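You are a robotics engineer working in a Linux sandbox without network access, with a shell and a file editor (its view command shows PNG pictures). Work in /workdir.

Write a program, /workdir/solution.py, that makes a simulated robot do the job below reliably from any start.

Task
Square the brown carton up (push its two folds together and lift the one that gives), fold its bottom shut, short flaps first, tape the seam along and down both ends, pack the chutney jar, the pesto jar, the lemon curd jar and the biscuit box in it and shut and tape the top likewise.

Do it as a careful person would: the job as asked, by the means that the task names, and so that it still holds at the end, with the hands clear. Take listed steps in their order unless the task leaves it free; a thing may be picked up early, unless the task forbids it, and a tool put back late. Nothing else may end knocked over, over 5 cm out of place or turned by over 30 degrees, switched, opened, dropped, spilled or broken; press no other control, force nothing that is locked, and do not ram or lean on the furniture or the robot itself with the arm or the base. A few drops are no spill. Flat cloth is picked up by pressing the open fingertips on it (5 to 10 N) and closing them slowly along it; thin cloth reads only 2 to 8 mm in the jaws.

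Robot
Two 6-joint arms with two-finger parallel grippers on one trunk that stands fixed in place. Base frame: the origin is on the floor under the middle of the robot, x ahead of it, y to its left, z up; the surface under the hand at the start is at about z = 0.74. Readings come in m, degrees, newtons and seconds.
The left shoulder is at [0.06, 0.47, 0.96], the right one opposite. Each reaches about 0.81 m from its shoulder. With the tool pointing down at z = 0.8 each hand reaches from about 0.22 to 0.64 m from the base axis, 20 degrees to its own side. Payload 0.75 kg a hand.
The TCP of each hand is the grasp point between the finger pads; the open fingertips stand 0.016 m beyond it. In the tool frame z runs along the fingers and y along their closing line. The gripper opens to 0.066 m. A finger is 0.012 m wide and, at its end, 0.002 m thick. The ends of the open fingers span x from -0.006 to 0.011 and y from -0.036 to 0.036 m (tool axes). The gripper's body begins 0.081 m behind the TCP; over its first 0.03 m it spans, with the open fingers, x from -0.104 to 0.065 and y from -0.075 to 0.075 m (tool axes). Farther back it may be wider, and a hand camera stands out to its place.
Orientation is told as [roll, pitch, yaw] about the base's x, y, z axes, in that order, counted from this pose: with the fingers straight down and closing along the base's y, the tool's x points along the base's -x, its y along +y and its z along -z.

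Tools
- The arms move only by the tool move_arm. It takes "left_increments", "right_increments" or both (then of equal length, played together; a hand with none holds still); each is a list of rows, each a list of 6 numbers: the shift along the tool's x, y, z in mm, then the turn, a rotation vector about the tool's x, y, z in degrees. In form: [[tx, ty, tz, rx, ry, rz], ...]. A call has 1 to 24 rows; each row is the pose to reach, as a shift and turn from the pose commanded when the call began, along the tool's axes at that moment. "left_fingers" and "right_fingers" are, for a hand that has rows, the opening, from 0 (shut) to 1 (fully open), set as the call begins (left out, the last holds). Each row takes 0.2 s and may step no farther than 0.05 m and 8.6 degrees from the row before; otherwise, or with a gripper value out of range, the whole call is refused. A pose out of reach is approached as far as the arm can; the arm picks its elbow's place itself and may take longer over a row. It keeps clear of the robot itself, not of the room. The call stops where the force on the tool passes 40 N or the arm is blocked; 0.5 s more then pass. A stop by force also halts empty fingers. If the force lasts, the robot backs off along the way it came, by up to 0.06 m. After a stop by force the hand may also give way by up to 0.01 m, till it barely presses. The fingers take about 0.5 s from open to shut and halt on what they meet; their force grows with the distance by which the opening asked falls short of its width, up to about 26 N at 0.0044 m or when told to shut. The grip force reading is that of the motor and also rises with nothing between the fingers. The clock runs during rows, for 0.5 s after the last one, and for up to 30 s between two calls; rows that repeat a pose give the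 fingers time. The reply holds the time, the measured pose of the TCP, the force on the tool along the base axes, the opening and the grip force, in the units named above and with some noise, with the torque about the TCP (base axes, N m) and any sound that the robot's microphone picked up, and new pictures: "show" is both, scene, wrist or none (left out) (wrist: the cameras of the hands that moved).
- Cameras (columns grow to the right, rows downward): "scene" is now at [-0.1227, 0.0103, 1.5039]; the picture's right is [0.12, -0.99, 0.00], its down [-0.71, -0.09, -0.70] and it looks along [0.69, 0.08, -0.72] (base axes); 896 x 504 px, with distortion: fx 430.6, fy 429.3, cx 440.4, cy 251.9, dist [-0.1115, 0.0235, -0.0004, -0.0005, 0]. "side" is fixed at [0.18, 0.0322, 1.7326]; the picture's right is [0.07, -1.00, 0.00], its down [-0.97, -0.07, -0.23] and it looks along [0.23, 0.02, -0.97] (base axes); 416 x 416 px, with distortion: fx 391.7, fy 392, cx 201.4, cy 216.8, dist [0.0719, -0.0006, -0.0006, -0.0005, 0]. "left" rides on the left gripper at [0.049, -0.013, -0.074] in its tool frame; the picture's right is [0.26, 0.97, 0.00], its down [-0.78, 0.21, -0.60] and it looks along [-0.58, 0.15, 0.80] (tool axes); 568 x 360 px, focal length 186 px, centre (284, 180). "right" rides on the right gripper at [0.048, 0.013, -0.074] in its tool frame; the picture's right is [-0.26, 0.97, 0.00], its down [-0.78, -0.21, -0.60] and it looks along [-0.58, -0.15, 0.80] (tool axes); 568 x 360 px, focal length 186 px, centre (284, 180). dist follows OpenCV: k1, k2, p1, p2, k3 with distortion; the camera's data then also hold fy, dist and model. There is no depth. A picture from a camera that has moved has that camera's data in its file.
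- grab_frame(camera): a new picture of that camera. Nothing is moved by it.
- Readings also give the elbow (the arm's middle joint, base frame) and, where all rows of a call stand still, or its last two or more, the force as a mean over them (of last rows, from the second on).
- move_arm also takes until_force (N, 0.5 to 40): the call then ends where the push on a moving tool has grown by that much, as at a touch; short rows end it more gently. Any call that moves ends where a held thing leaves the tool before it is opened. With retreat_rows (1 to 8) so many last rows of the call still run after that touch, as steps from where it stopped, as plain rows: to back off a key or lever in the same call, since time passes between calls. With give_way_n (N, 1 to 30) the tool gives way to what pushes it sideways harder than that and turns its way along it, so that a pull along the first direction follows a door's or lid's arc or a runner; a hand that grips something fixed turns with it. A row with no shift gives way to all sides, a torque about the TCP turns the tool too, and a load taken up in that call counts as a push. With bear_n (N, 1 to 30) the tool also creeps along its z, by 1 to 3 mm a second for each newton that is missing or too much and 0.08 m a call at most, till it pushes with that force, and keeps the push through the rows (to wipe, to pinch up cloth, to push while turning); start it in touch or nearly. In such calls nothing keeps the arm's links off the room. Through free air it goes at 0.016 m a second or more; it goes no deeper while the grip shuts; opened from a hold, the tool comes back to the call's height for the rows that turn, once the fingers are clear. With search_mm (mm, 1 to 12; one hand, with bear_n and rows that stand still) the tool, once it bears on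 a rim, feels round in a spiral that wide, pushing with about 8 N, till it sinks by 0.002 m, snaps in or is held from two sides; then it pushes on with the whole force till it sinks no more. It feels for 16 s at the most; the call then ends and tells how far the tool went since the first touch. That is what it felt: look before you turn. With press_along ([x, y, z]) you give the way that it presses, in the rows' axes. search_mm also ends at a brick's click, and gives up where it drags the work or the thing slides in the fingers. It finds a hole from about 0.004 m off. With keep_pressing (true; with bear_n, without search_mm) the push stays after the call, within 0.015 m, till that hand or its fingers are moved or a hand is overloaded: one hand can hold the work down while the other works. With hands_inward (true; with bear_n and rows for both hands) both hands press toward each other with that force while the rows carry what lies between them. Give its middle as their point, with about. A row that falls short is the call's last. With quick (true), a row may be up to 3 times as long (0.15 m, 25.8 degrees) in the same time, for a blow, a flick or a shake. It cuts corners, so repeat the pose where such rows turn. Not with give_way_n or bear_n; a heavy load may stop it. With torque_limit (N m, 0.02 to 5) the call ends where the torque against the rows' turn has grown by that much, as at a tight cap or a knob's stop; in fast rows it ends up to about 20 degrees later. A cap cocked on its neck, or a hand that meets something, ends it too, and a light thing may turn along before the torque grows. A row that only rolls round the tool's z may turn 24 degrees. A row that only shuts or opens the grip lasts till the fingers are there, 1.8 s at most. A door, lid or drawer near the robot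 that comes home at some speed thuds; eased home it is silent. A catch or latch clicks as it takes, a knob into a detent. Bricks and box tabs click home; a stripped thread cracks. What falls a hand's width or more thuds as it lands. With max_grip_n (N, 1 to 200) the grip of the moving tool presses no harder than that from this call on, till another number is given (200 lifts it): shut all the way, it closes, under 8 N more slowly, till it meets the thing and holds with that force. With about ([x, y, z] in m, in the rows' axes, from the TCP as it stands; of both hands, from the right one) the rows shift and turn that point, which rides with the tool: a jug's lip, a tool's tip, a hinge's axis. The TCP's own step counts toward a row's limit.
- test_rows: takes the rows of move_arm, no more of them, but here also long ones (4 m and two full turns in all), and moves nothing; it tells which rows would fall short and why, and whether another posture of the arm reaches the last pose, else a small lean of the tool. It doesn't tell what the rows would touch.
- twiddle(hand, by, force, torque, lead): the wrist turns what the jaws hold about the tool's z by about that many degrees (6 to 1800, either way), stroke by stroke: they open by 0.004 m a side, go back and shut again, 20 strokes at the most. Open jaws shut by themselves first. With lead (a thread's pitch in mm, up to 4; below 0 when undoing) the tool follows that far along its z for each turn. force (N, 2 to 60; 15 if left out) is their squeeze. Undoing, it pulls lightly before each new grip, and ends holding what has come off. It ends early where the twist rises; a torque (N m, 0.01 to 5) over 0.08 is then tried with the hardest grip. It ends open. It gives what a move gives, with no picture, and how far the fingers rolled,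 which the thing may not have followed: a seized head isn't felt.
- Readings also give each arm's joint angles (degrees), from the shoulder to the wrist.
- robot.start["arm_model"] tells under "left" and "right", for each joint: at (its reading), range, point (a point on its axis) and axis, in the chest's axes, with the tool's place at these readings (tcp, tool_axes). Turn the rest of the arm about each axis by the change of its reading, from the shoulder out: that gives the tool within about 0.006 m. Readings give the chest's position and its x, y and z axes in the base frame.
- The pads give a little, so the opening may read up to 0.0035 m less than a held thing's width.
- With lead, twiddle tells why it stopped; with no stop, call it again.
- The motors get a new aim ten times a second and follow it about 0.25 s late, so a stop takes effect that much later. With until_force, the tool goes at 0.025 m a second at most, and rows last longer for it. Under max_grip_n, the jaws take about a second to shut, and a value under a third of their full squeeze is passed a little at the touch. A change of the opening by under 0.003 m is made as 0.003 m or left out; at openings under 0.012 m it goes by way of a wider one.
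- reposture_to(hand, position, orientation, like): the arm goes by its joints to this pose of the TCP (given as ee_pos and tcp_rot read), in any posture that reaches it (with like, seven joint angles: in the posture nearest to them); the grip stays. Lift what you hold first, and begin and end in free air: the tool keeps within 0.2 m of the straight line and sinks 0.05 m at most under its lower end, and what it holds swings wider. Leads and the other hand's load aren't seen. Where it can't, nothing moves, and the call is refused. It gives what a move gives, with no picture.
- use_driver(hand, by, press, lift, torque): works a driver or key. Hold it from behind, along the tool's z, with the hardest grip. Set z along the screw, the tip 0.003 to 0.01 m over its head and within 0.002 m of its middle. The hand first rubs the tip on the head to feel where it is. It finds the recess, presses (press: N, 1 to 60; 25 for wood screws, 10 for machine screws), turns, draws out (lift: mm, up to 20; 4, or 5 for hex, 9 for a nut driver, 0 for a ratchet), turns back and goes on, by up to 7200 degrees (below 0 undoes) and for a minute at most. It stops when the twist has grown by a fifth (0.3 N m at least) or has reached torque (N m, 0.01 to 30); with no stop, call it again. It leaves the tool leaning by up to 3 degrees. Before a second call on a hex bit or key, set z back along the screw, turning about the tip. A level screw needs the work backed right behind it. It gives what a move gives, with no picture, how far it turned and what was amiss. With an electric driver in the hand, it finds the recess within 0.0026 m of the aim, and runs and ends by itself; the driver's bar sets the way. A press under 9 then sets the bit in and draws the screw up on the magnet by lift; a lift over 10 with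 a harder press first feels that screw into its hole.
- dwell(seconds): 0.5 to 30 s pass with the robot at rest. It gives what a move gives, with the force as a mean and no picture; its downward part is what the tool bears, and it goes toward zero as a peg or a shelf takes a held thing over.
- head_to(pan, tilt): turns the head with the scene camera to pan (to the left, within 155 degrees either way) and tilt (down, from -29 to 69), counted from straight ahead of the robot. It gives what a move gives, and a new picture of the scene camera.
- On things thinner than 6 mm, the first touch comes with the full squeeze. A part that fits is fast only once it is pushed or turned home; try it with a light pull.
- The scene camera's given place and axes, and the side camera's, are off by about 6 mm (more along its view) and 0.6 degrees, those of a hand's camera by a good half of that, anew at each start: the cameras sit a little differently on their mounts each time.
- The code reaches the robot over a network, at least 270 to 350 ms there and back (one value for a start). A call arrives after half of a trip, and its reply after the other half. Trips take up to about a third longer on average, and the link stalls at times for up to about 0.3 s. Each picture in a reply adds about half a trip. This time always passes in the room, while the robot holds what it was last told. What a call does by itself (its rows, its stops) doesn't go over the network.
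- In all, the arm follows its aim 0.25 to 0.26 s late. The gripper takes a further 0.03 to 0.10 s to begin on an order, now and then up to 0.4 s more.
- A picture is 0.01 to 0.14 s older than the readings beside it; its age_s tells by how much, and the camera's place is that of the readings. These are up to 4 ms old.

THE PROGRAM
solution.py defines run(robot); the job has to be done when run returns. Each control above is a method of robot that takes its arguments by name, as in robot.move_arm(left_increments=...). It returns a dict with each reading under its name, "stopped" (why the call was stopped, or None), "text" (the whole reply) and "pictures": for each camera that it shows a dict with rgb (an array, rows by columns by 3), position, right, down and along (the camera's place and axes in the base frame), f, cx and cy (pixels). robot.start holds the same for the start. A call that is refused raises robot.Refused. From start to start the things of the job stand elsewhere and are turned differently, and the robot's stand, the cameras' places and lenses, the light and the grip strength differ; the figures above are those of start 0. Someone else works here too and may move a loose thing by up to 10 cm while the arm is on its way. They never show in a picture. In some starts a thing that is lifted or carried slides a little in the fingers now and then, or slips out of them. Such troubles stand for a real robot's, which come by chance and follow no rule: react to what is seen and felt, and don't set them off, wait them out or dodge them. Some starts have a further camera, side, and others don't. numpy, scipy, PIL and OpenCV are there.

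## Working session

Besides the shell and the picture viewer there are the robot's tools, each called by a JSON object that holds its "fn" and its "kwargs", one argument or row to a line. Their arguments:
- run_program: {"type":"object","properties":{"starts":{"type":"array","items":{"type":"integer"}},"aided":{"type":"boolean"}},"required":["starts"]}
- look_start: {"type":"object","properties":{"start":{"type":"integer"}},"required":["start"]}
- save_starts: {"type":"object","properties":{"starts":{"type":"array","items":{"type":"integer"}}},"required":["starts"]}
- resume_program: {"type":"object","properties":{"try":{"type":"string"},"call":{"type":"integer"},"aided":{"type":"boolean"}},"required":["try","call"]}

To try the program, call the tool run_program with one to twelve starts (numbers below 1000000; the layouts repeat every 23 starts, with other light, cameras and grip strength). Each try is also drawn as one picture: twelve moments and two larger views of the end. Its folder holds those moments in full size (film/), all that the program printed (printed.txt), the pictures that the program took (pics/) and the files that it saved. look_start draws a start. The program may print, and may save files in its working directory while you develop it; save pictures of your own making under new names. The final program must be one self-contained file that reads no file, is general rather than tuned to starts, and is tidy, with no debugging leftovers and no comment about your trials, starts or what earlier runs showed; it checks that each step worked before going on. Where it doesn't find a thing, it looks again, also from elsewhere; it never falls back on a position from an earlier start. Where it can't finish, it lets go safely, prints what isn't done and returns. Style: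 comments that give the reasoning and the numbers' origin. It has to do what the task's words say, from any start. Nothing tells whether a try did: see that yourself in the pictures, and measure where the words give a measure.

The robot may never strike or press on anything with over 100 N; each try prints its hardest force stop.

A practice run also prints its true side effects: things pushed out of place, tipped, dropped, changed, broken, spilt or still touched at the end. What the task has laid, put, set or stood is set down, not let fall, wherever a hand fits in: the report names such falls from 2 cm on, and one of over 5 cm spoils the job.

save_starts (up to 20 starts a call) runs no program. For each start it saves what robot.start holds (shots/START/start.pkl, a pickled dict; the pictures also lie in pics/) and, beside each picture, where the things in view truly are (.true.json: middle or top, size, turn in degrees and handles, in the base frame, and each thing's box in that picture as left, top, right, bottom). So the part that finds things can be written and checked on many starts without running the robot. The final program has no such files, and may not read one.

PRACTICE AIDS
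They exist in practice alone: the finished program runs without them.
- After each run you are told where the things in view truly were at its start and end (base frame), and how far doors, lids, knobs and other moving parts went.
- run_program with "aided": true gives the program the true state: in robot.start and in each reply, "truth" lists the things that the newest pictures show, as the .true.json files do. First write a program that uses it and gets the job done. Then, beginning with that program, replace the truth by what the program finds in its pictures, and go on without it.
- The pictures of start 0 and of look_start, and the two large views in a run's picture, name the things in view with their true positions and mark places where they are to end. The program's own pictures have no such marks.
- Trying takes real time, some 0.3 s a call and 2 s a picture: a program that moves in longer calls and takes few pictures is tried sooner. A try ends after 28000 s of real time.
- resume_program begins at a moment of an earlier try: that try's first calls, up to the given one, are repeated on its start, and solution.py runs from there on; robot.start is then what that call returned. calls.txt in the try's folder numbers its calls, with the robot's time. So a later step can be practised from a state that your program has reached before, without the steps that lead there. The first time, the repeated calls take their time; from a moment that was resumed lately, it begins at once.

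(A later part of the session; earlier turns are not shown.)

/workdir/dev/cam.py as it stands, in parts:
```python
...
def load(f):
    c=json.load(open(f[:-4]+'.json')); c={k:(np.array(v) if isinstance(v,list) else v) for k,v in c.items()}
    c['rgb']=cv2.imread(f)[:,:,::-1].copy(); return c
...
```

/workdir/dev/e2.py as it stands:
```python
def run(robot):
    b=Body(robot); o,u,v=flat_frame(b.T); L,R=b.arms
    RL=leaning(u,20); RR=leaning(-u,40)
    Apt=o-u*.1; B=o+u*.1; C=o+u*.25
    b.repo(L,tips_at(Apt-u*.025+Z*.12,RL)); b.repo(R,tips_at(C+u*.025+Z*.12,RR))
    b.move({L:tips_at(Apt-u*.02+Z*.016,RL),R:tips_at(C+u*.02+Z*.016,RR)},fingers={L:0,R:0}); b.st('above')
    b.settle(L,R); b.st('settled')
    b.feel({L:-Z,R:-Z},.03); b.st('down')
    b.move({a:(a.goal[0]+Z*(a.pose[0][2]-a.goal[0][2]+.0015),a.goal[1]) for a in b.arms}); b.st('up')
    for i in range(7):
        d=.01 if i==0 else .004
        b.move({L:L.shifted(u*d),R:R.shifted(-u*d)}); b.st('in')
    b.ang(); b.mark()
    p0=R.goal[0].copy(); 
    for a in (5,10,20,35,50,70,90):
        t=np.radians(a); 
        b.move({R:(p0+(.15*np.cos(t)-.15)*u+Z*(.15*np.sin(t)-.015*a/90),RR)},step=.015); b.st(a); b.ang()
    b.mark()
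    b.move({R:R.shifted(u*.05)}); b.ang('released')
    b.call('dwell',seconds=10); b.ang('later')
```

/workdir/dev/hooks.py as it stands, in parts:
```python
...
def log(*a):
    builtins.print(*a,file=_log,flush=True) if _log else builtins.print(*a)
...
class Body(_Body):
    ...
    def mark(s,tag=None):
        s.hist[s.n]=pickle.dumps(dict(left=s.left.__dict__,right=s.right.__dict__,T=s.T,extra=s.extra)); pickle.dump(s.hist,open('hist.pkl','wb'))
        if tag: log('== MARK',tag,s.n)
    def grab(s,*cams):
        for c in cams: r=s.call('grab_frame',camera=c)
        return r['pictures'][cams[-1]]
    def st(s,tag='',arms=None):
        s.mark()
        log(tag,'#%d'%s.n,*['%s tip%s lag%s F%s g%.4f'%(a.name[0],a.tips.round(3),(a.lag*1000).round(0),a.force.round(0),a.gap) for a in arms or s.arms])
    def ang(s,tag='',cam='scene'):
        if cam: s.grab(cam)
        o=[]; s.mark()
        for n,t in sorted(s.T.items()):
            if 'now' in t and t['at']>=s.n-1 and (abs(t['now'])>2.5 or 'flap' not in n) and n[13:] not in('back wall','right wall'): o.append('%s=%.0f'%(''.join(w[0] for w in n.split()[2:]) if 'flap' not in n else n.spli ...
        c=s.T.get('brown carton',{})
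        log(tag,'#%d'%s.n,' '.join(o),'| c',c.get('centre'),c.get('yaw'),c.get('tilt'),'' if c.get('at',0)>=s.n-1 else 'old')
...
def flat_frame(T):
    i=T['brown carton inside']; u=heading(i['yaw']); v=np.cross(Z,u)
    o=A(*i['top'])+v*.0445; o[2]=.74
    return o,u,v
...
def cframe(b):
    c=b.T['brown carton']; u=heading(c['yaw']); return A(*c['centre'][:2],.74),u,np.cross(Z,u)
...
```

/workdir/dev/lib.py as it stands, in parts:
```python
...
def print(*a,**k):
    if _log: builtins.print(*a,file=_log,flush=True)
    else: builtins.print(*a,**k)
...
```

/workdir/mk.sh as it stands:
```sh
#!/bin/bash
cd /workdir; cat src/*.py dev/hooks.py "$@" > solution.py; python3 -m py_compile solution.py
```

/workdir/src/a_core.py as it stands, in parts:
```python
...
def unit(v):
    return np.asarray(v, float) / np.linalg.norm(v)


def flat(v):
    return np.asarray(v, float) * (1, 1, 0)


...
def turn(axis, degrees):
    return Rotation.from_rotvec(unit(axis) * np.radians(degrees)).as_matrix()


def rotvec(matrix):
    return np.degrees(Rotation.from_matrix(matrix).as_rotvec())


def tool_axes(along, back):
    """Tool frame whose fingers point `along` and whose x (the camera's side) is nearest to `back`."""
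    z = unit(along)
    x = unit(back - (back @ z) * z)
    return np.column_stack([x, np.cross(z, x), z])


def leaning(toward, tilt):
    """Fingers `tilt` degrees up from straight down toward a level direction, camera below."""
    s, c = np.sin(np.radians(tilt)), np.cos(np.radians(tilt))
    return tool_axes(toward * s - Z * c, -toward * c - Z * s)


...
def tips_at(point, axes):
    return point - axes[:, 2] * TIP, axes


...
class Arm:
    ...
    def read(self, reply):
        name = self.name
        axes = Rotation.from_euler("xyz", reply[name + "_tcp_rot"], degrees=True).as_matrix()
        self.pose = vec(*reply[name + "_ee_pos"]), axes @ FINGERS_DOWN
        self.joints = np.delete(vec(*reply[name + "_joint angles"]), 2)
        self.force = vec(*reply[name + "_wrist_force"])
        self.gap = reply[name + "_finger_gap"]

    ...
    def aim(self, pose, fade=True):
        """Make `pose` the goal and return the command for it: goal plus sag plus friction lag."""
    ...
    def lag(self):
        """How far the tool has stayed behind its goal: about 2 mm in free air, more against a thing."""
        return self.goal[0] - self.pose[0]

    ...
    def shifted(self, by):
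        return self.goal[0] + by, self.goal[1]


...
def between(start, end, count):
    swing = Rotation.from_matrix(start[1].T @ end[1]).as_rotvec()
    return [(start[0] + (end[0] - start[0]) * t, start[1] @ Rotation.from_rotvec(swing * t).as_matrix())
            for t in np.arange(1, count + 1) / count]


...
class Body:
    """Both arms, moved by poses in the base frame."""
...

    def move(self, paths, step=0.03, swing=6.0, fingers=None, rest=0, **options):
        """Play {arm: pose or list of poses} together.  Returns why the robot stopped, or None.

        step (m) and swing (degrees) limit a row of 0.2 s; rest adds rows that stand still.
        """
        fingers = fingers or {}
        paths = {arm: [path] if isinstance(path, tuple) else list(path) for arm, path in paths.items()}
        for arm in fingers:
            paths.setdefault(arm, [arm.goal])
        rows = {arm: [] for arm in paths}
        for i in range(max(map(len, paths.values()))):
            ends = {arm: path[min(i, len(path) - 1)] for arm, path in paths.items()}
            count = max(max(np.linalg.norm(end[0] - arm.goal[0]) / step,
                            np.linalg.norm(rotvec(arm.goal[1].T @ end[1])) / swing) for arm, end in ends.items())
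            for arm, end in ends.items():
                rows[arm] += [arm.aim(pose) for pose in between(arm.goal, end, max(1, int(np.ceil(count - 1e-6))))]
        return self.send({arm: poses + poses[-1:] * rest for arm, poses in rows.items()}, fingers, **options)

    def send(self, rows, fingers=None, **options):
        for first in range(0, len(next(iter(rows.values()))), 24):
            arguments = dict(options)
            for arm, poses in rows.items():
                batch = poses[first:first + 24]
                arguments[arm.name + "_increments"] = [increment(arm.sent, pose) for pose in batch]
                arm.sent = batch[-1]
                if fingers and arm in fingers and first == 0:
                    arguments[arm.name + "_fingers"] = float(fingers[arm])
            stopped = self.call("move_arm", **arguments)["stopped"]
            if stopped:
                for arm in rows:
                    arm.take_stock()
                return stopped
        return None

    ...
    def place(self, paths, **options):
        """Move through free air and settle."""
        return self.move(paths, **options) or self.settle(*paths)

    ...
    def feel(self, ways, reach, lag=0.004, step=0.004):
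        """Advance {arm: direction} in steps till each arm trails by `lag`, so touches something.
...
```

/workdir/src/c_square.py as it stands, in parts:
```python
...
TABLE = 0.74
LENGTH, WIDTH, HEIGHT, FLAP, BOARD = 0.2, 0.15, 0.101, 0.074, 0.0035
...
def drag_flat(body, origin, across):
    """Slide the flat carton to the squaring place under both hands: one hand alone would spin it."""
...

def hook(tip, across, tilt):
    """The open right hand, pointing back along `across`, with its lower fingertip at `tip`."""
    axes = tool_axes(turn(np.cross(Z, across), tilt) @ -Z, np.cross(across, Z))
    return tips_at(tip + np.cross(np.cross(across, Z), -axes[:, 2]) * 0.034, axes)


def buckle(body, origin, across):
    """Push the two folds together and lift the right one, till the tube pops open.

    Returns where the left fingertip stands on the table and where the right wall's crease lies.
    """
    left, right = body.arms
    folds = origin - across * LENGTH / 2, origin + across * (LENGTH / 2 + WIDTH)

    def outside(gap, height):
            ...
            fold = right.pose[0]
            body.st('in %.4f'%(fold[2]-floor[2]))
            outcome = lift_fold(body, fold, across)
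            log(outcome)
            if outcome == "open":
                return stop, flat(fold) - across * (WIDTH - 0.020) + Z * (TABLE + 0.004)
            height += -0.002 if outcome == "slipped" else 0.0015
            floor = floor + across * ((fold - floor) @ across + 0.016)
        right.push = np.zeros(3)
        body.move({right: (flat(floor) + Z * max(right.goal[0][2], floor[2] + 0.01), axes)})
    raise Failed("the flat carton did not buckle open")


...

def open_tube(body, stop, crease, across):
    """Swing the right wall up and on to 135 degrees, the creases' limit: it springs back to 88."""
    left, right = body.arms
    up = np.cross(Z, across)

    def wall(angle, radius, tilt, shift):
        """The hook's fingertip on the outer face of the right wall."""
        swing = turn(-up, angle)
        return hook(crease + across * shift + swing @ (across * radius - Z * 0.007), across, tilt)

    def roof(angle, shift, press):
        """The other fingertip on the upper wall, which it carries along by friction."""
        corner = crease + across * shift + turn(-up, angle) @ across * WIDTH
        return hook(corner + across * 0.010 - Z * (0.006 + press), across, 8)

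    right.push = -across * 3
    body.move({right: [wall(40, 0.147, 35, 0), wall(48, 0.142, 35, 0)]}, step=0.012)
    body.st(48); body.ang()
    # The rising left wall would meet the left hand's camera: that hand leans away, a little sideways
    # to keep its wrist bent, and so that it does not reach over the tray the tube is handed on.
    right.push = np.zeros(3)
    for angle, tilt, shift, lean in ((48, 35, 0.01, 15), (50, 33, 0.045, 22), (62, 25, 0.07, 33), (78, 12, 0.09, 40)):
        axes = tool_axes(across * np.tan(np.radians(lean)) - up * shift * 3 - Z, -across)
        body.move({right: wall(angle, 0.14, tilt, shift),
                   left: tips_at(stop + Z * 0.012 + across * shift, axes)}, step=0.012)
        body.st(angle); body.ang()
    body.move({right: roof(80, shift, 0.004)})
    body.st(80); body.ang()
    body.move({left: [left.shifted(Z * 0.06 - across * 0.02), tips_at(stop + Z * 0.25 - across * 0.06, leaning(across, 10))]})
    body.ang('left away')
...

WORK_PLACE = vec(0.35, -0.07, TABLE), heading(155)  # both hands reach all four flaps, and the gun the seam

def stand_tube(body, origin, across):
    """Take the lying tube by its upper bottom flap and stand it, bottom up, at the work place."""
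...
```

```bash
cd /workdir && ./L 011 | head -60; cat shots/0/pics/*scene*.true.json | python3 -c "
import json,sys
d=json.load(sys.stdin)
for t in (d if isinstance(d,list) else d.get('things',d)):
    print({k:v for k,v in t.items() if k!='box'})
" | cut -c1-330
```

```text
/workdir/runs/011_start0/ 02:40
above #3 l tip[0.32  0.121 0.756] lag[ 2. -1.  0.] F[-2.  3.  3.] g0.0000 r tip[ 0.443 -0.251  0.756] lag[-1. -0. -0.] F[-5. -2.  2.] g0.0000
settled #4 l tip[0.321 0.119 0.756] lag[0. 1. 0.] F[-1.  2.  3.] g0.0000 r tip[ 0.444 -0.251  0.756] lag[-2. -0.  0.] F[ 0. -0.  0.] g0.0000
down #9 l tip[0.322 0.119 0.743] lag[-0.  1. -7.] F[-12.  17.  27.] g0.0000 r tip[ 0.443 -0.251  0.751] lag[-2. -0. -7.] F[-9. -6. 17.] g0.0000
up #10 l tip[0.321 0.119 0.744] lag[1. 1. 1.] F[ 1. -3. -5.] g0.0000 r tip[ 0.442 -0.251  0.751] lag[-1. -0.  1.] F[ 8.  1. -5.] g0.0000
in #11 l tip[0.327 0.109 0.746] lag[-2.  1. -1.] F[-4.  5.  2.] g0.0000 r tip[ 0.442 -0.249  0.751] lag[-3.  7.  1.] F[ 8. -2. -1.] g0.0000
in #12 l tip[0.327 0.106 0.746] lag[-1.  1. -1.] F[-4.  5.  4.] g0.0000 r tip[ 0.438 -0.239  0.751] lag[-0.  1.  1.] F[ 6.  1. -3.] g0.0000
in #13 l tip[0.329 0.102 0.746] lag[-2.  1. -1.] F[-4.  5.  2.] g0.0000 r tip[ 0.437 -0.237  0.751] lag[-1.  3.  1.] F[ 7. -0. -1.] g0.0000
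in #14 l tip[0.33  0.1   0.745] lag[-2. -1. -0.] F[-6.  8.  3.] g0.0000 r tip[ 0.437 -0.235  0.751] lag[-2.  5.  1.] F[ 7. -1. -4.] g0.0000
in #15 l tip[0.33  0.1   0.744] lag[-1. -4.  1.] F[-7. 12.  4.] g0.0000 r tip[ 0.44  -0.234  0.752] lag[-6.  8.  0.] F[ 8. -3. -1.] g0.0000
in #16 l tip[0.332 0.1   0.743] lag[-1. -8.  1.] F[-8. 15.  7.] g0.0000 r tip[ 0.441 -0.235  0.752] lag[-9. 12.  0.] F[ 7. -5.  0.] g0.0000
in #17 l tip[0.334 0.098 0.743] lag[ -2. -10.   1.] F[-10.  19.  10.] g0.0000 r tip[ 0.444 -0.236  0.752] lag[-12.  18.   0.] F[ 8. -7.  0.] g0.0000
 #18 baB=0 baT=0 bw=178 frB=0 frT=0 leB=0 leT=0 lw=2 | c [0.361, 0.003, 0.742] -73.0 0 
== MARK  18
5 #19 l tip[0.335 0.097 0.743] lag[-3. -9.  1.] F[-8. 15.  7.] g0.0000 r tip[ 0.441 -0.238  0.759] lag[-10.  20.   6.] F[ 9. -6. -5.] g0.0000
 #20 baB=0 baT=0 bw=178 frB=0 frT=0 leB=0 leT=0 lw=2 | c [0.362, 0.002, 0.744] -73.0 1 
10 #21 l tip[0.335 0.096 0.743] lag[-3. -8.  1.] F[-7. 15.  8.] g0.0000 r tip[ 0.442 -0.238  0.77 ] lag[-11.  22.   7.] F[ 8. -7. -6.] g0.0000
 #22 baB=0 baT=0 bw=178 frB=0 frT=0 leB=0 leT=0 lw=2 | c [0.362, 0.002, 0.747] -73.0 3 
20 #23 l tip[0.335 0.096 0.743] lag[-4. -8.  1.] F[-8. 16.  8.] g0.0000 r tip[ 0.443 -0.236  0.794] lag[-14.  25.   6.] F[ 8. -8. -4.] g0.0000
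 #24 baB=0 baT=0 bw=178 frB=0 frT=0 leB=0 leT=0 lw=2 | c [0.362, 0.002, 0.754] -73.0 7 
35 #25 l tip[0.335 0.096 0.743] lag[-4. -8.  1.] F[-8. 16.  9.] g0.0000 r tip[ 0.448 -0.227  0.83 ] lag[-24.  34.   3.] F[  4. -13.  -2.] g0.0000
 #26 baB=0 baT=0 bw=158 frB=0 frT=0 leB=0 leT=0 lw=22 riB=-0 | c [0.365, 0.001, 0.75] -72.0 5 
50 #27 l tip[0.336 0.096 0.743] lag[-4. -8.  1.] F[-7. 15.  9.] g0.0000 r tip[ 0.433 -0.188  0.862] lag[-18.  20.  -4.] F[ 2. -8.  2.] g0.0000
 #28 baB=0 baT=-0 bw=129 frB=0 frT=0 leB=0 leT=-0 lw=51 riB=-0 | c [0.365, 0.0, 0.742] -72.0 0 
70 #29 l tip[0.336 0.096 0.743] lag[-4. -8.  1.] F[-11.  19.  12.] g0.0000 r tip[ 0.429 -0.156  0.884] lag[-27.  32.  -3.] F[  0. -14.  -0.] g0.0000
 #30 baB=0 baT=-0 bw=115 frB=0 frT=0 leB=0 leT=-0 lw=65 riB=-0 | c [0.366, -0.001, 0.743] -72.0 0 
STOPPED 31 stopped in row 4 (right hand): the arm was blocked (hand on something outside); the commanded pose is now the 
90 #31 l tip[0.336 0.096 0.743] lag[-4. -8.  1.] F[-1.  2.  1.] g0.0000 r tip[ 0.448 -0.155  0.88 ] lag[0. 0. 0.] F[6. 1. 0.] g0.0000
 #32 baB=0 baT=-0 bw=117 frB=1 frT=0 leB=0 leT=-0 lw=63 riB=-0 | c [0.373, 0.002, 0.742] -68.0 0 
== MARK  32
released #34 baB=0 baT=0 bw=158 frB=1 frT=0 leB=-0 leT=-0 lw=22 riB=-0 | c [0.374, 0.0, 0.742] -68.0 0 
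later #36 baB=0 baT=0 bw=158 frB=1 frT=0 leB=-0 leT=-0 lw=22 riB=-0 | c [0.374, 0.0, 0.742] -68.0 0 
{'name': 'brown carton', 'centre': [0.358, 0.006, 0.742], 'size': [0.2, 0.101, 0.004], 'yaw': -72.0, 'tilt': 0, 'foot_top_z': [0.74, 0.743]}
{'name': 'chutney jar', 'centre': [0.684, 0.192, 0.778], 'size': [0.052, 0.052, 0.069], 'yaw': 73.0, 'tilt': 0, 'foot_top_z': [0.744, 0.813]}
{'name': 'brown carton inside', 'top': [0.316, -0.008, 0.818], 'size': [0.188, 0.138], 'yaw': -72.0}
{'name': 'pesto jar', 'centre': [0.605, 0.204, 0.778], 'size': [0.052, 0.052, 0.069], 'yaw': 82.0, 'tilt': 0, 'foot_top_z': [0.744, 0.813]}
{'name': 'lemon curd jar', 'centre': [0.526, 0.217, 0.778], 'size': [0.052, 0.052, 0.069], 'yaw': 91.0, 'tilt': 0, 'foot_top_z': [0.744, 0.813]}
{'name': 'biscuit box', 'centre': [0.447, 0.229, 0.774], 'size': [0.045, 0.085, 0.06], 'yaw': 81.0, 'tilt': 0, 'foot_top_z': [0.744, 0.804]}
{'name': 'brown carton back bottom flap', 'centre': [0.319, -0.164, 0.751], 'handles': [[0.3, -0.204, 0.751]], 'moves': 'turns', 'axis': [0.3, -0.95, 0.0], 'pivot': [0.355, -0.153, 0.751], 'now': 0.0, 'shut_open': [90.0, 0.0]}
{'name': 'brown carton back wall', 'centre': [0.404, -0.137, 0.751], 'moves': 'turns', 'axis': [-0.95, -0.3, 0.0], 'pivot': [0.434, -0.232, 0.749], 'now': 178.0, 'shut_open': [90.0, 0.0]}
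{'name': 'brown carton front bottom flap', 'centre': [0.274, -0.021, 0.742], 'handles': [[0.235, 0.001, 0.742]], 'moves': 'turns', 'axis': [-0.3, 0.95, 0.0], 'pivot': [0.31, -0.01, 0.742], 'now': 0.0, 'shut_open': [90.0, 0.0]}
{'name': 'brown carton left bottom flap', 'centre': [0.27, 0.004, 0.748], 'handles': [[0.249, -0.028, 0.749]], 'moves': 'turns', 'axis': [0.3, -0.95, 0.03], 'pivot': [0.306, 0.015, 0.748], 'now': 0.0, 'shut_open': [90.0, 0.0]}
{'name': 'brown carton left wall', 'centre': [0.351, 0.03, 0.748], 'moves': 'turns', 'axis': [-0.95, -0.3, 0.0], 'pivot': [0.373, -0.042, 0.749], 'now': 2.0, 'shut_open': [90.0, 0.0]}
{'name': 'brown carton back top flap', 'centre': [0.488, -0.11, 0.751], 'handles': [[0.517, -0.101, 0.751]], 'moves': 'turns', 'axis': [-0.3, 0.95, 0.0], 'pivot': [0.452, -0.122, 0.751], 'now': 0.0, 'shut_open': [90.0, 0.0]}
{'name': 'brown carton front top flap', 'centre': [0.443, 0.033, 0.742], 'handles': [[0.471, 0.042, 0.742]], 'moves': 'turns', 'axis': [0.3, -0.95, 0.0], 'pivot': [0.406, 0.021, 0.742], 'now': 0.0, 'shut_open': [90.0, 0.0]}
{'name': 'brown carton left top flap', 'centre': [0.432, 0.055, 0.748], 'handles': [[0.46, 0.064, 0.748]], 'moves': 'turns', 'axis': [-0.3, 0.95, -0.03], 'pivot': [0.395, 0.044, 0.748], 'now': 0.0, 'shut_open': [90.0, 0.0]}
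{'name': 'pantry tray', 'centre': [0.558, 0.212, 0.746], 'size': [0.11, 0.34, 0.012], 'yaw': 81.0, 'tilt': 0, 'foot_top_z': [0.74, 0.752]}
```

```bash
cd /workdir && python3 - <<'E'
import re
s=open('src/a_core.py').read()
old=s[s.index("    def move(self, paths"):s.index("    def send(self")]
new='''    def move(self, paths, step=0.03, swing=6.0, fingers=None, push=None, rest=0, **options):
        """Play {arm: pose or list of poses} together.  Returns why the robot stopped, or None.

        step (m) and swing (degrees) limit a row of 0.2 s; rest adds rows that stand still;
        push is {arm: force} that the fingertips are to exert from the first of the poses on.
        """
        fingers, push = fingers or {}, push or {}
        paths = {arm: [path] if isinstance(path, tuple) else list(path) for arm, path in paths.items()}
        for arm in (*fingers, *push):
            paths.setdefault(arm, [arm.goal])
        rows = {arm: [] for arm in paths}
        for i in range(max(map(len, paths.values()))):
            ends = {arm: path[min(i, len(path) - 1)] for arm, path in paths.items()}
            gains = {arm: push.get(arm, arm.push) - arm.push for arm in paths}
            count = int(np.ceil(max(max(np.linalg.norm(end[0] - arm.goal[0]) / step, np.linalg.norm(gains[arm]) / 4,
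                                        np.linalg.norm(rotvec(arm.goal[1].T @ end[1])) / swing, 1)
                                    for arm, end in ends.items()) - 1e-6))
            for arm, end in ends.items():
                for pose in between(arm.goal, end, count):
                    arm.push = arm.push + gains[arm] / count
                    rows[arm].append(arm.aim(pose))
        return self.send({arm: poses + poses[-1:] * rest for arm, poses in rows.items()}, fingers, **options)

'''
s=s.replace(old,new)
open('src/a_core.py','w').write(s)
E
cat > dev/e14.py <<'E'
def run(robot):
    b=Body(robot,resume=('043',8)); L,R=b.arms
    o,u,v=cframe(b)
    TL,TR=15,42
    fa,fc=o-u*.1,o+u*.25
    def out(g,h): return {L:tips_at(fa-u*g+Z*h,leaning(u,TL)),R:tips_at(fc+u*(g+.004)+Z*(h+.004),leaning(-u,TR))}
    b.move(out(.025,.06),fingers={L:0,R:0}); b.place(out(.016,.017))
    b.feel({L:-Z,R:-Z},.03,lag=.003,step=.003); b.st('down')
    b.move({L:(flat(L.goal[0])+Z*(L.pose[0][2]-.004),L.goal[1]),R:(flat(R.goal[0])+Z*(R.pose[0][2]-.0005),R.goal[1])}); b.st('ease')
    for i in range(12):
        b.move({R:R.shifted(-u*.006)}); b.st('in',[R])
        if R.lag@-u>.012: break
    b.ang()
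    R.goal=(R.pose[0],R.goal[1]); f=R.pose[0]
    for rise,F in((0,6),(.004,6),(.008,9),(.008,12),(.008,15),(.008,18),(.02,18),(.04,18)):
        b.move({R:(f+Z*rise,R.goal[1])},push={R:-u*F},rest=1); b.st('%.3f %d'%(rise,F)); b.ang()
        if b.T['brown carton left wall']['now']>8: break
    b.grab('left','right')
E
./mk.sh dev/e14.py
```

```text
(no output)
```

{"fn": "resume_program", "kwargs": {
  "try": "043_start0",
  "call": 8,
  "aided": true
}}

```text
start 0: the program ran to its end; ended at 50 s after 35 calls; force stops 0; side effects: carton is still touched; carton right is still touched; carton back is still touched; carton left is still touched; picture: runs/044_start0/film.png
truly, at the start (base frame, m): brown carton middle [0.358, 0.006, 0.742], turned -72.0 degrees; chutney jar middle [0.684, 0.192, 0.778], turned 73.0 degrees; brown carton inside top [0.316, -0.008, 0.818], turned -72.0 degrees; pesto jar middle [0.605, 0.204, 0.778], turned 82.0 degrees; lemon curd jar middle [0.526, 0.217, 0.778], turned 91.0 degrees; biscuit box middle [0.447, 0.229, 0.774], turned 81.0 degrees; brown carton back bottom flap middle [0.319, -0.164, 0.751], turned to 0.0 degrees (shut 90.0, open 0.0); brown carton back wall middle [0.404, -0.137, 0.751], turned to 178.0 degrees (shut 90.0, open 0.0); brown carton front bottom flap middle [0.274, -0.021, 0.742], turned to 0.0 degrees (shut 90.0, open 0.0); brown carton left bottom flap middle [0.27, 0.004, 0.748], turned to 0.0 degrees (shut 90.0, open 0.0); brown carton left wall middle [0.351, 0.03, 0.748], turned to 2.0 degrees (shut 90.0, open 0.0); brown carton back top flap middle [0.488, -0.11, 0.751], turned to 0.0 degrees (shut 90.0, open 0.0); brown carton front top flap middle [0.443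, 0.033, 0.742], turned to 0.0 degrees (shut 90.0, open 0.0); brown carton left top flap middle [0.432, 0.055, 0.748], turned to 0.0 degrees (shut 90.0, open 0.0); pantry tray middle [0.558, 0.212, 0.746], turned 81.0 degrees
truly, at the end (base frame, m): brown carton middle [0.381, -0.076, 0.742], turned -71.0 degrees; chutney jar middle [0.684, 0.192, 0.778], turned 73.0 degrees; brown carton inside top [0.338, -0.09, 0.818], turned -71.0 degrees; pesto jar middle [0.605, 0.204, 0.778], turned 82.0 degrees; lemon curd jar middle [0.526, 0.217, 0.778], turned 91.0 degrees; biscuit box middle [0.447, 0.229, 0.774], turned 81.0 degrees; brown carton left wall middle [0.372, -0.051, 0.758], turned to 9.4 degrees (shut 90.0, open 0.0); brown carton right wall middle [0.437, -0.241, 0.754], turned to 9.4 degrees (shut 90.0, open 0.0); brown carton left top flap middle [0.453, -0.023, 0.758], turned to 0.0 degrees (shut 90.0, open 0.0); brown carton back wall middle [0.428, -0.216, 0.77], turned to 170.6 degrees (shut 90.0, open 0.0); brown carton right top flap middle [0.517, -0.213, 0.754], turned to 0.0 degrees (shut 90.0, open 0.0); brown carton left bottom flap middle [0.292, -0.078, 0.758], turned to 0.0 degrees (shut 90.0, open 0.0); brown carton right bottom flap middle [0.356, -0.268, 0.754], turned to 0.0 degrees (shut 90.0, open 0.0); brown carton front top flap middle [0.465, -0.047, 0.742], turned to 0.0 degrees (shut 90.0, open 0.0); brown carton back top flap middle [0.512, -0.187, 0.77], turned to 0.0 degrees (shut 90.0, open 0.0); brown carton front bottom flap middle [0.297, -0.104, 0.742], turned to 0.0 degrees (shut 90.0, open 0.0)
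truly, parts that move: brown carton back bottom flap turns from 90 (shut) to 0 (open) degrees: 0 at the start, 0 to 0 on the way, 0 at the end; brown carton back wall turns from 90 (shut) to 0 (open) degrees: 178 at the start, 170.6 to 178 on the way, 170.6 at the end; brown carton front bottom flap turns from 90 (shut) to 0 (open) degrees: 0 at the start, 0 to 0 on the way, 0 at the end; brown carton left bottom flap turns from 90 (shut) to 0 (open) degrees: 0 at the start, 0 to 0 on the way, 0 at the end; brown carton left wall turns from 90 (shut) to 0 (open) degrees: 2 at the start, 2 to 9.4 on the way, 9.4 at the end; brown carton back top flap turns from 90 (shut) to 0 (open) degrees: 0 at the start, 0 to 0 on the way, 0 at the end; brown carton front top flap turns from 90 (shut) to 0 (open) degrees: 0 at the start, 0 to 0 on the way, 0 at the end; brown carton left top flap turns from 90 (shut) to 0 (open) degrees: 0 at the start, 0 to 0 on the way, 0 at the end
```

```bash
cd /workdir && ./L
```

```text
/workdir/runs/044_start0/ 02:43
down #17 l tip[0.343 0.016 0.742] lag[ 3. -0. -3.] F[-8. 13. 15.] g0.0000 r tip[ 0.485 -0.345  0.752] lag[-1. -0. -6.] F[-12.  -2.  15.] g0.0000
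ease #18 l tip[0.343 0.016 0.742] lag[ 3. -0. -4.] F[-8. 13. 18.] g0.0000 r tip[ 0.485 -0.345  0.752] lag[-0. -0. -0.] F[ 5. -0. -5.] g0.0000
in #19 r tip[ 0.484 -0.344  0.752] lag[-2.  5. -1.] F[ 9. -1. -3.] g0.0000
in #20 r tip[ 0.483 -0.341  0.752] lag[-2.  8. -1.] F[ 9. -2. -2.] g0.0000
in #21 r tip[ 0.48  -0.334  0.752] lag[-2.  6. -1.] F[ 9. -3. -3.] g0.0000
in #22 r tip[ 0.479 -0.331  0.752] lag[-2.  8. -1.] F[ 9. -2. -3.] g0.0000
in #23 r tip[ 0.475 -0.319  0.752] lag[-0.  2. -1.] F[ 8. -0. -3.] g0.0000
in #24 r tip[ 0.472 -0.313  0.752] lag[ 0.  2. -1.] F[ 9. -0. -4.] g0.0000
in #25 r tip[ 0.473 -0.314  0.752] lag[-3.  8. -1.] F[10. -3. -4.] g0.0000
in #26 r tip[ 0.473 -0.314  0.752] lag[-6. 14. -1.] F[ 9. -4. -4.] g0.0000
 #27 lw=2 | c [0.383, -0.077, 0.742] -70.0 0 
0.000 6 #28 l tip[0.347 0.015 0.743] lag[-0.  1. -4.] F[-4.  7. 12.] g0.0000 r tip[ 0.474 -0.314  0.753] lag[-1. -0. -1.] F[-5. -4.  3.] g0.0000
 #29 lw=2 | c [0.383, -0.077, 0.742] -70.0 0 
0.004 6 #30 l tip[0.347 0.015 0.743] lag[-1.  1. -4.] F[-3.  7. 12.] g0.0000 r tip[ 0.473 -0.314  0.757] lag[-0. -0. -1.] F[ 5. -4. -6.] g0.0000
 #31 lw=2 | c [0.383, -0.078, 0.743] -70.0 1 
0.008 9 #32 l tip[0.348 0.015 0.742] lag[-1.  0. -4.] F[-3.  8. 12.] g0.0000 r tip[ 0.473 -0.313  0.761] lag[-0. -1. -1.] F[ 9. -5. -5.] g0.0000
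 #33 lw=2 | c [0.383, -0.077, 0.744] -70.0 1 
0.008 12 #34 l tip[0.35  0.016 0.743] lag[-3. -1. -4.] F[-4.  8. 13.] g0.0000 r tip[ 0.473 -0.313  0.761] lag[ 1. -1. -1.] F[ 8. -7. -5.] g0.0000
 #35 lw=2 | c [0.382, -0.077, 0.744] -71.0 1 
0.008 15 #36 l tip[0.352 0.017 0.743] lag[-5. -2. -4.] F[-3. 10. 15.] g0.0000 r tip[ 0.472 -0.312  0.762] lag[ 1. -2. -2.] F[11. -9. -4.] g0.0000
 #37 lw=6 | c [0.381, -0.077, 0.742] -71.0 0 
0.008 18 #38 l tip[0.353 0.019 0.743] lag[-6. -4. -4.] F[-3. 10. 16.] g0.0000 r tip[ 0.471 -0.312  0.762] lag[ 2. -2. -2.] F[ 12. -12.  -5.] g0.0000
 #39 lw=6 | c [0.381, -0.076, 0.742] -71.0 0 
0.020 18 #40 l tip[0.353 0.019 0.743] lag[-7. -4. -4.] F[-3.  9. 16.] g0.0000 r tip[ 0.469 -0.311  0.772] lag[ 4. -3.  0.] F[ 11. -11.  -4.] g0.0000
 #41 lw=9 | c [0.381, -0.076, 0.742] -71.0 0 
```

```bash
cd /workdir
python3 - <<'E'
s=open('src/c_square.py').read()
old=s[s.index("def buckle(body"):s.index("def open_tube(")]
new='''def buckle(body, origin, across, raised):
    """Push the two folds together and lift the right one, till the tube pops open.

    The push only buckles the carton where it acts on the creases themselves, 3.5 and 9 mm above the
    table.  A fingertip of 12 mm that stands on the table meets them with its upper corner when it
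    leans by 15 and by 42 degrees; `raised` lifts the right one further.
    Returns where the left fingertip stands and where the right wall's crease lies, or None.
    """
    left, right = body.arms
    folds = origin - across * LENGTH / 2, origin + across * (LENGTH / 2 + WIDTH)

    def outside(gap, height):
        return {left: tips_at(folds[0] - across * gap + Z * height, leaning(across, 15)),
                right: tips_at(folds[1] + across * (gap + 0.004) + Z * (height + 0.004), leaning(-across, 42))}

    body.move(outside(0.025, 0.06), fingers={left: 0, right: 0})
    body.place(outside(0.016, 0.017))
    body.feel({left: -Z, right: -Z}, 0.03, lag=0.003, step=0.003)
    body.move({left: (flat(left.goal[0]) + Z * (left.pose[0][2] - 0.004), left.goal[1]),
               right: (flat(right.goal[0]) + Z * (right.pose[0][2] + raised), right.goal[1])})
    found = None
    if body.feel({right: -across}, 0.09, lag=0.014, step=0.007):
        fold, axes = right.goal = right.pose[0], right.goal[1]

        def lift(rise, force):
            """Returns by how much the hand is ahead of the right wall's arc."""
            body.move({right: (fold + Z * rise - across * (WIDTH - np.sqrt(WIDTH ** 2 - rise ** 2)), axes)},
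                      push={right: -across * force}, step=0.01, rest=1)
            body.st('%.3f %d'%(rise,force),[right]); body.ang()
            return right.lag @ across

        # At a rise of 0.1 the fold of a carton that is still flat lies 23 mm outside the arc.
        for rise, force in ((0, 6), (0.01, 12), (0.02, 18), (0.03, 21), (0.05, 12), (0.075, 7), (0.1, 6)):
            ahead = lift(rise, force)
            if abs(ahead) > 0.012:
                break
        else:
            found = left.tips, flat(fold) - across * (WIDTH + 0.016) + Z * (TABLE + 0.004)
        if ahead < 0.012:
            lift(0.06, 3)
            lift(0.02, 2)
    body.move({right: right.goal}, push={right: np.zeros(3)})
    body.move({right: [right.shifted(across * 0.03), right.shifted(across * 0.03 + Z * 0.05)]})
    return found


'''
s=s.replace(old,new)
old=s[s.index("    right.push = -across * 3\n"):s.index("    # The rising left wall")]
new='''    outside = crease + across * (WIDTH + 0.025)
    body.move({right: hook(outside + Z * 0.06, across, 35)}, fingers={right: 1})
    body.move({right: [hook(outside + Z * 0.011, across, 35), hook(outside - across * 0.035 + Z * 0.011, across, 35)]}, step=0.015)
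    body.st('under'); body.ang()
    body.move({right: [wall(20, 0.14, 35, 0), wall(35, 0.14, 35, 0), wall(48, 0.14, 35, 0)]}, step=0.012)
    body.st(48); body.ang()
'''
s=s.replace(old,new).replace("    right.push = np.zeros(3)\n    for angle, tilt","    for angle, tilt")
open('src/c_square.py','w').write(s)
E
cat > dev/p1.py <<'E'
def run(robot):
    b=Body(robot); o,u,v=flat_frame(b.T); L,R=b.arms
    drag_flat(b,o,u); b.ang('dragged')
    o,u,v=cframe(b); r=buckle(b,o,u,0); b.ang('buckled')
    if not r: return
    stop,crease=r; o,u_,v=cframe(b); log('crease',crease,'true',o+u_*.1)
    open_tube(b,stop,crease,u); b.ang('squared')
    if b.T['brown carton left wall']['now']<70: return
    o,u,v=cframe(b); stand_tube(b,o,u); b.mark('standing')
E
sed -e 's/b=Body(robot); o,u,v=flat_frame(b.T)/b=Body(robot,resume=("043",8))/' -e '/drag_flat/d' dev/p1.py > dev/p1r.py; ./mk.sh dev/p1r.py
```

```text
(no output)
```

{"fn": "resume_program", "kwargs": {
  "try": "043_start0",
  "call": 8,
  "aided": true
}}

```text
start 0: the program ran to its end; ended at 89 s after 59 calls; force stops 0; side effects: none; picture: runs/045_start0/film.png
truly, at the start (base frame, m): brown carton middle [0.358, 0.006, 0.742], turned -72.0 degrees; chutney jar middle [0.684, 0.192, 0.778], turned 73.0 degrees; brown carton inside top [0.316, -0.008, 0.818], turned -72.0 degrees; pesto jar middle [0.605, 0.204, 0.778], turned 82.0 degrees; lemon curd jar middle [0.526, 0.217, 0.778], turned 91.0 degrees; biscuit box middle [0.447, 0.229, 0.774], turned 81.0 degrees; brown carton back bottom flap middle [0.319, -0.164, 0.751], turned to 0.0 degrees (shut 90.0, open 0.0); brown carton back wall middle [0.404, -0.137, 0.751], turned to 178.0 degrees (shut 90.0, open 0.0); brown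 carton front bottom flap middle [0.274, -0.021, 0.742], turned to 0.0 degrees (shut 90.0, open 0.0); brown carton left bottom flap middle [0.27, 0.004, 0.748], turned to 0.0 degrees (shut 90.0, open 0.0); brown carton left wall middle [0.351, 0.03, 0.748], turned to 2.0 degrees (shut 90.0, open 0.0); brown carton back top flap middle [0.488, -0.11, 0.751], turned to 0.0 degrees (shut 90.0, open 0.0); brown carton front top flap middle [0.443, 0.033, 0.742], turned to 0.0 degrees (shut 90.0, open 0.0); brown carton left top flap middle [0.432, 0.055, 0.748], turned to 0.0 degrees (shut 90.0, open 0.0); pantry tray middle [0.558, 0.212, 0.746], turned 81.0 degrees
truly, at the end (base frame, m): brown carton middle [0.359, -0.062, 0.742], turned -66.0 degrees; chutney jar middle [0.684, 0.192, 0.778], turned 73.0 degrees; brown carton inside top [0.318, -0.081, 0.819], turned -66.0 degrees; pesto jar middle [0.605, 0.204, 0.778], turned 82.0 degrees; lemon curd jar middle [0.526, 0.217, 0.778], turned 91.0 degrees; biscuit box middle [0.447, 0.229, 0.774], turned 81.0 degrees; brown carton back wall middle [0.42, -0.199, 0.758], turned to 175.4 degrees (shut 90.0, open 0.0); brown carton back top flap middle [0.501, -0.162, 0.757], turned to 0.2 degrees (shut 90.0, open 0.0); brown carton back bottom flap middle [0.34, -0.235, 0.757], turned to 0.2 degrees (shut 90.0, open 0.0); brown carton left wall middle [0.348, -0.039, 0.752], turned to 4.6 degrees (shut 90.0, open 0.0); brown carton left top flap middle [0.426, -0.004, 0.752], turned to 0.0 degrees (shut 90.0, open 0.0); brown carton front top flap middle [0.44, -0.026, 0.742], turned to -0.0 degrees (shut 90.0, open 0.0); brown carton front bottom flap middle [0.278, -0.099, 0.742], turned to -0.0 degrees (shut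 90.0, open 0.0); brown carton left bottom flap middle [0.271, -0.074, 0.752], turned to 0.0 degrees (shut 90.0, open 0.0); red tape gun middle [0.528, -0.489, 0.769], turned -14.0 degrees; leaflet middle [0.766, -0.109, 0.873], turned -94.0 degrees
truly, parts that move: brown carton back bottom flap turns from 90 (shut) to 0 (open) degrees: 0 at the start, 0 to 0.2 on the way, 0.2 at the end; brown carton back wall turns from 90 (shut) to 0 (open) degrees: 178 at the start, 136.5 to 178 on the way, 175.4 at the end; brown carton front bottom flap turns from 90 (shut) to 0 (open) degrees: 0 at the start, 0 to 0.1 on the way, -0 at the end; brown carton left bottom flap turns from 90 (shut) to 0 (open) degrees: 0 at the start, 0 to 0 on the way, 0 at the end; brown carton left wall turns from 90 (shut) to 0 (open) degrees: 2 at the start, 2 to 43.5 on the way, 4.6 at the end; brown carton back top flap turns from 90 (shut) to 0 (open) degrees: 0 at the start, 0 to 0.2 on the way, 0.2 at the end; brown carton front top flap turns from 90 (shut) to 0 (open) degrees: 0 at the start, 0 to 0 on the way, -0 at the end; brown carton left top flap turns from 90 (shut) to 0 (open) degrees: 0 at the start, 0 to 0 on the way, 0 at the end
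```

```bash
cd /workdir && ./L
```

```text
/workdir/runs/045_start0/ 02:46
0.000 6 #26 r tip[ 0.473 -0.313  0.753] lag[-0.  0. -1.] F[-3. -4.  2.] g0.0000
 #27 lw=2 | c [0.383, -0.076, 0.742] -70.0 0 
0.010 12 #28 r tip[ 0.471 -0.312  0.762] lag[ 1. -0. -0.] F[10. -8. -5.] g0.0000
 #29 lw=3 | c [0.382, -0.076, 0.744] -71.0 1 
0.020 18 #30 r tip[ 0.468 -0.31   0.772] lag[ 4. -2. -0.] F[  9. -12.  -4.] g0.0000
 #31 lw=10 | c [0.381, -0.075, 0.742] -71.0 0 
0.030 21 #32 r tip[ 0.468 -0.307  0.785] lag[ 3. -3. -3.] F[ 11. -16.  -3.] g0.0000
 #33 lw=14 | c [0.381, -0.075, 0.742] -71.0 0 
0.050 12 #34 r tip[ 0.467 -0.302  0.803] lag[ 2. -3. -1.] F[10. -8. -3.] g0.0000
 #35 lw=22 | c [0.381, -0.075, 0.742] -72.0 0 
0.075 7 #36 r tip[ 0.463 -0.294  0.827] lag[ 2. -0.  0.] F[ 9. -4. -4.] g0.0000
 #37 lw=28 | c [0.381, -0.076, 0.744] -72.0 1 
0.100 6 #38 r tip[ 0.455 -0.275  0.851] lag[ 3. -2.  1.] F[ 7. -4. -2.] g0.0000
 #39 lw=44 | c [0.38, -0.077, 0.742] -72.0 0 
0.060 3 #40 r tip[ 0.467 -0.299  0.812] lag[ 1. -3.  0.] F[-6. -2.  3.] g0.0000
 #41 lw=25 | c [0.38, -0.076, 0.742] -72.0 0 
0.020 2 #42 r tip[ 0.473 -0.312  0.772] lag[-1. -0. -0.] F[-6. -1.  3.] g0.0000
 #43 lw=10 | c [0.379, -0.079, 0.744] -71.0 1 
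buckled #46 lw=10 | c [0.38, -0.08, 0.742] -71.0 0 
crease [ 0.4166 -0.1681  0.744 ] true [ 0.4126 -0.1746  0.74  ]
under #48 l tip[0.347 0.012 0.743] lag[-1.  3. -4.] F[-1.  2. 11.] g0.0000 r tip[ 0.457 -0.275  0.773] lag[-0.  3.  2.] F[ 9.  1. -6.] g0.0659
 #49 lw=10 | c [0.38, -0.081, 0.742] -71.0 0 
48 #50 l tip[0.347 0.012 0.743] lag[-1.  3. -4.] F[ 0.  2. 10.] g0.0000 r tip[ 0.445 -0.238  0.863] lag[-3.  4.  0.] F[ 0. -1. -4.] g0.0659
 #51 lw=27 | c [0.381, -0.08, 0.761] -71.0 11 
48 #52 l tip[0.356 0.011 0.755] lag[ 1. -0. -0.] F[-4.  5. -2.] g0.0000 r tip[ 0.448 -0.245  0.863] lag[-2.  1. -1.] F[-1. -1. -2.] g0.0659
 #53 lw=24 | c [0.384, -0.082, 0.762] -71.0 11 
50 #54 l tip[ 0.37  -0.021  0.755] lag[-0. -1. -1.] F[-5.  8.  4.] g0.0000 r tip[ 0.458 -0.275  0.865] lag[-1.  2.  0.] F[-0. -0. -4.] g0.0659
 #55 lw=22 | c [0.395, -0.104, 0.762] -72.0 12 
62 #56 l tip[ 0.381 -0.043  0.756] lag[-3. -2. -2.] F[-1.  3.  8.] g0.0000 r tip[ 0.462 -0.281  0.878] lag[-5.  9.  0.] F[ 1. -2. -3.] g0.0659
 #57 lw=22 | c [0.405, -0.124, 0.772] -71.0 18 
78 #58 l tip[ 0.39  -0.058  0.756] lag[-5. -6. -1.] F[-11.  18.  13.] g0.0000 r tip[ 0.469 -0.282  0.894] lag[-18.  27.  -7.] F[ 2. -9.  2.] g0.0659
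 #59 lw=8 | c [0.411, -0.131, 0.792] -71.0 31 
80 #60 l tip[ 0.391 -0.059  0.755] lag[-5. -5. -1.] F[-9. 16. 12.] g0.0000 r tip[ 0.469 -0.282  0.896] lag[-19.  28.  -9.] F[ 4. -9.  3.] g0.0659
 #61 lw=2 | c [0.41, -0.128, 0.797] -71.0 34 
left away #63 lw=3 | c [0.386, -0.101, 0.797] -67.0 33 
136 #64 l tip[0.332 0.075 0.995] lag[-1.  1. -2.] F[ 3. -3. -2.] g0.0000 r tip[ 0.414 -0.124  0.87 ] lag[-12.  -4. -27.] F[ -5. -12.  22.] g0.0664
 #65 lw=2 | c [0.344, 0.039, 0.789] -69.0 28 
squared #67 lw=5 | c [0.359, -0.062, 0.742] -66.0 0 
```

```bash
cd /workdir && python3 - <<'E'
s=open('src/c_square.py').read()
old=s[s.index("def hook(tip"):s.index("WORK_PLACE =")]
new='''def corner_at(point, toward, tilt):
    """The shut, leaning hand with the upper corner of its 12 mm wide fingertips at `point`."""
    axes = leaning(toward, tilt)
    return tips_at(point + axes[:, 0] * 0.006, axes)


def square_up(body, origin, across, raised):
    """Push the two folds together and lift the right one till the tube pops open, then bend it square.

    The push only buckles the carton where it acts on the creases themselves, 3.5 and 9 mm above the
    table.  A fingertip that stands on the table meets them with its upper corner when it leans by 15
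    and by 42 degrees; `raised` lifts the right one further.  Tells whether the fold followed.
    """
    left, right = body.arms
    up = np.cross(Z, across)
    folds = origin - across * LENGTH / 2, origin + across * (LENGTH / 2 + WIDTH)

    def outside(gap, height):
        return {left: corner_at(folds[0] - across * gap + Z * (height + 0.003), across, 15),
                right: corner_at(folds[1] + across * gap + Z * (height + 0.008), -across, 42)}

    body.move(outside(0.025, 0.06), fingers={left: 0, right: 0})
    body.place(outside(0.016, 0.016))
    body.feel({left: -Z, right: -Z}, 0.03, lag=0.003, step=0.003)
    body.move({left: (flat(left.goal[0]) + Z * (left.pose[0][2] - 0.004), left.goal[1]),
               right: (flat(right.goal[0]) + Z * (right.pose[0][2] + raised), right.goal[1])})
    if not body.feel({right: -across}, 0.09, lag=0.014, step=0.007):
        return False
    right.goal = right.pose[0], right.goal[1]
    crease = right.tips - right.goal[1][:, 0] * 0.006 - turn(-up, 2) @ across * WIDTH

    def fold(angle, shift=0.0):
        """The fingertip's corner stays in the notch of the fold, which turns half as fast as the wall."""
        return corner_at(crease + across * shift + turn(-up, angle) @ across * WIDTH, -across,
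                         np.interp(angle, (20, 50, 90, 135), (42, 25, 3, -12)))

    def squeeze(angle, force):
        return {right: -unit(across * LENGTH + turn(-up, angle) @ across * WIDTH) * force}

    # At 44 degrees the fold of a carton that is still flat lies 23 mm outside the arc.
    for angle, force in ((2, 6), (6, 12), (10, 18), (14, 21), (21, 12), (32, 7), (44, 6)):
        body.move({right: fold(angle)}, push=squeeze(angle, force), step=0.01, rest=1)
        body.st('%d %d'%(angle,force),[right]); body.ang()
        if abs(right.lag @ across) > 0.012:
            return False

    # The rising left wall would meet the left hand's camera: that hand leans away, a little sideways
    # to keep its wrist bent, and the tube is handed on so that it does not lean over the tray.
    stop = left.tips + Z * 0.003
    for angle, shift, lean in ((46, 0.01, 15), (50, 0.045, 22), (62, 0.07, 33), (78, 0.09, 40)):
        axes = tool_axes(across * np.tan(np.radians(lean)) - up * shift * 3 - Z, -across)
        body.move({right: fold(angle, shift), left: tips_at(stop + across * shift, axes)},
                  push=squeeze(angle, 6), step=0.012, swing=4)
        body.st(angle); body.ang()
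    # From here on the table's friction holds the tube, if the right hand presses it down.
    body.move({right: fold(80, shift)}, push={right: -Z * 8 - across * 2})
    body.st(80); body.ang()
    body.move({left: [left.shifted(Z * 0.04 - across * 0.03), tips_at(stop + Z * 0.25 - across * 0.06, leaning(across, 10))]})
    body.st('left away'); body.ang()
    # The creases spring back by about 47 degrees: bent to their limit of 135 they leave the tube square.
    for angle in (92, 104, 116, 126, 136):
        body.move({right: fold(angle, shift)}, push={right: -Z * 6 - across * 2}, step=0.012, swing=4)
        body.st(angle,[right]); body.ang()
    body.move({right: [fold(angle, shift) for angle in (120, 105, 92)]}, push={right: np.zeros(3)}, step=0.015)
    body.move({right: right.shifted(Z * 0.05 + across * 0.01)})
    return True


'''
s=s.replace(old,new)
open('src/c_square.py','w').write(s)
E
cat > dev/p1.py <<'E'
def run(robot):
    b=Body(robot); o,u,v=flat_frame(b.T); L,R=b.arms
    drag_flat(b,o,u); b.ang('dragged')
    o,u,v=cframe(b); r=square_up(b,o,u,0); b.ang('squared')
    if not r or b.T['brown carton left wall']['now']<70: return
    o,u,v=cframe(b); stand_tube(b,o,u); b.mark('standing')
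E
sed -e 's/b=Body(robot); o,u,v=flat_frame(b.T)/b=Body(robot,resume=("043",8))/' -e '/drag_flat/d' dev/p1.py > dev/p1r.py; ./mk.sh dev/p1r.py
```

```text
(no output)
```

{"fn": "resume_program", "kwargs": {
  "try": "043_start0",
  "call": 8,
  "aided": true
}}

```text
start 0: the program ran to its end; ended at 78 s after 57 calls; force stops 0; side effects: none; picture: runs/046_start0/film.png
truly, at the start (base frame, m): brown carton middle [0.358, 0.006, 0.742], turned -72.0 degrees; chutney jar middle [0.684, 0.192, 0.778], turned 73.0 degrees; brown carton inside top [0.316, -0.008, 0.818], turned -72.0 degrees; pesto jar middle [0.605, 0.204, 0.778], turned 82.0 degrees; lemon curd jar middle [0.526, 0.217, 0.778], turned 91.0 degrees; biscuit box middle [0.447, 0.229, 0.774], turned 81.0 degrees; brown carton back bottom flap middle [0.319, -0.164, 0.751], turned to 0.0 degrees (shut 90.0, open 0.0); brown carton back wall middle [0.404, -0.137, 0.751], turned to 178.0 degrees (shut 90.0, open 0.0); brown carton front bottom flap middle [0.274, -0.021, 0.742], turned to 0.0 degrees (shut 90.0, open 0.0); brown carton left bottom flap middle [0.27, 0.004, 0.748], turned to 0.0 degrees (shut 90.0, open 0.0); brown carton left wall middle [0.351, 0.03, 0.748], turned to 2.0 degrees (shut 90.0, open 0.0); brown carton back top flap middle [0.488, -0.11, 0.751], turned to 0.0 degrees (shut 90.0, open 0.0); brown carton front top flap middle [0.443, 0.033, 0.742], turned to 0.0 degrees (shut 90.0, open 0.0); brown carton left top flap middle [0.432, 0.055, 0.748], turned to 0.0 degrees (shut 90.0, open 0.0); pantry tray middle [0.558, 0.212, 0.746], turned 81.0 degrees
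truly, at the end (base frame, m): brown carton middle [0.405, -0.067, 0.742], turned -67.0 degrees; chutney jar middle [0.684, 0.192, 0.778], turned 73.0 degrees; brown carton inside top [0.364, -0.085, 0.818], turned -67.0 degrees; pesto jar middle [0.605, 0.204, 0.778], turned 82.0 degrees; lemon curd jar middle [0.526, 0.217, 0.778], turned 91.0 degrees; biscuit box middle [0.447, 0.229, 0.774], turned 81.0 degrees; brown carton back wall middle [0.459, -0.193, 0.807], turned to 155.8 degrees (shut 90.0, open 0.0); brown carton back bottom flap middle [0.378, -0.228, 0.807], turned to 0.0 degrees (shut 90.0, open 0.0); brown carton right wall middle [0.472, -0.223, 0.773], turned to 24.2 degrees (shut 90.0, open 0.0); brown carton right bottom flap middle [0.394, -0.256, 0.773], turned to -0.1 degrees (shut 90.0, open 0.0); brown carton back top flap middle [0.541, -0.157, 0.807], turned to 0.1 degrees (shut 90.0, open 0.0); brown carton right top flap middle [0.55, -0.189, 0.773], turned to 0.1 degrees (shut 90.0, open 0.0); brown carton left wall middle [0.392, -0.037, 0.776], turned to 24.2 degrees (shut 90.0, open 0.0); brown carton left bottom flap middle [0.314, -0.071, 0.776], turned to 0.0 degrees (shut 90.0, open 0.0); brown carton left top flap middle [0.47, -0.004, 0.776], turned to 0.1 degrees (shut 90.0, open 0.0); brown carton front bottom flap middle [0.324, -0.103, 0.742], turned to 0.9 degrees (shut 90.0, open 0.0)
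truly, parts that move: brown carton back bottom flap turns from 90 (shut) to 0 (open) degrees: 0 at the start, 0 to 0 on the way, 0 at the end; brown carton back wall turns from 90 (shut) to 0 (open) degrees: 178 at the start, 98.3 to 178 on the way, 155.8 at the end; brown carton front bottom flap turns from 90 (shut) to 0 (open) degrees: 0 at the start, 0 to 0.9 on the way, 0.9 at the end; brown carton left bottom flap turns from 90 (shut) to 0 (open) degrees: 0 at the start, 0 to 0 on the way, 0 at the end; brown carton left wall turns from 90 (shut) to 0 (open) degrees: 2 at the start, 2 to 81.7 on the way, 24.2 at the end; brown carton back top flap turns from 90 (shut) to 0 (open) degrees: 0 at the start, 0 to 0.1 on the way, 0.1 at the end; brown carton front top flap turns from 90 (shut) to 0 (open) degrees: 0 at the start, 0 to 0.4 on the way, 0.4 at the end; brown carton left top flap turns from 90 (shut) to 0 (open) degrees: 0 at the start, 0 to 0.1 on the way, 0.1 at the end
```

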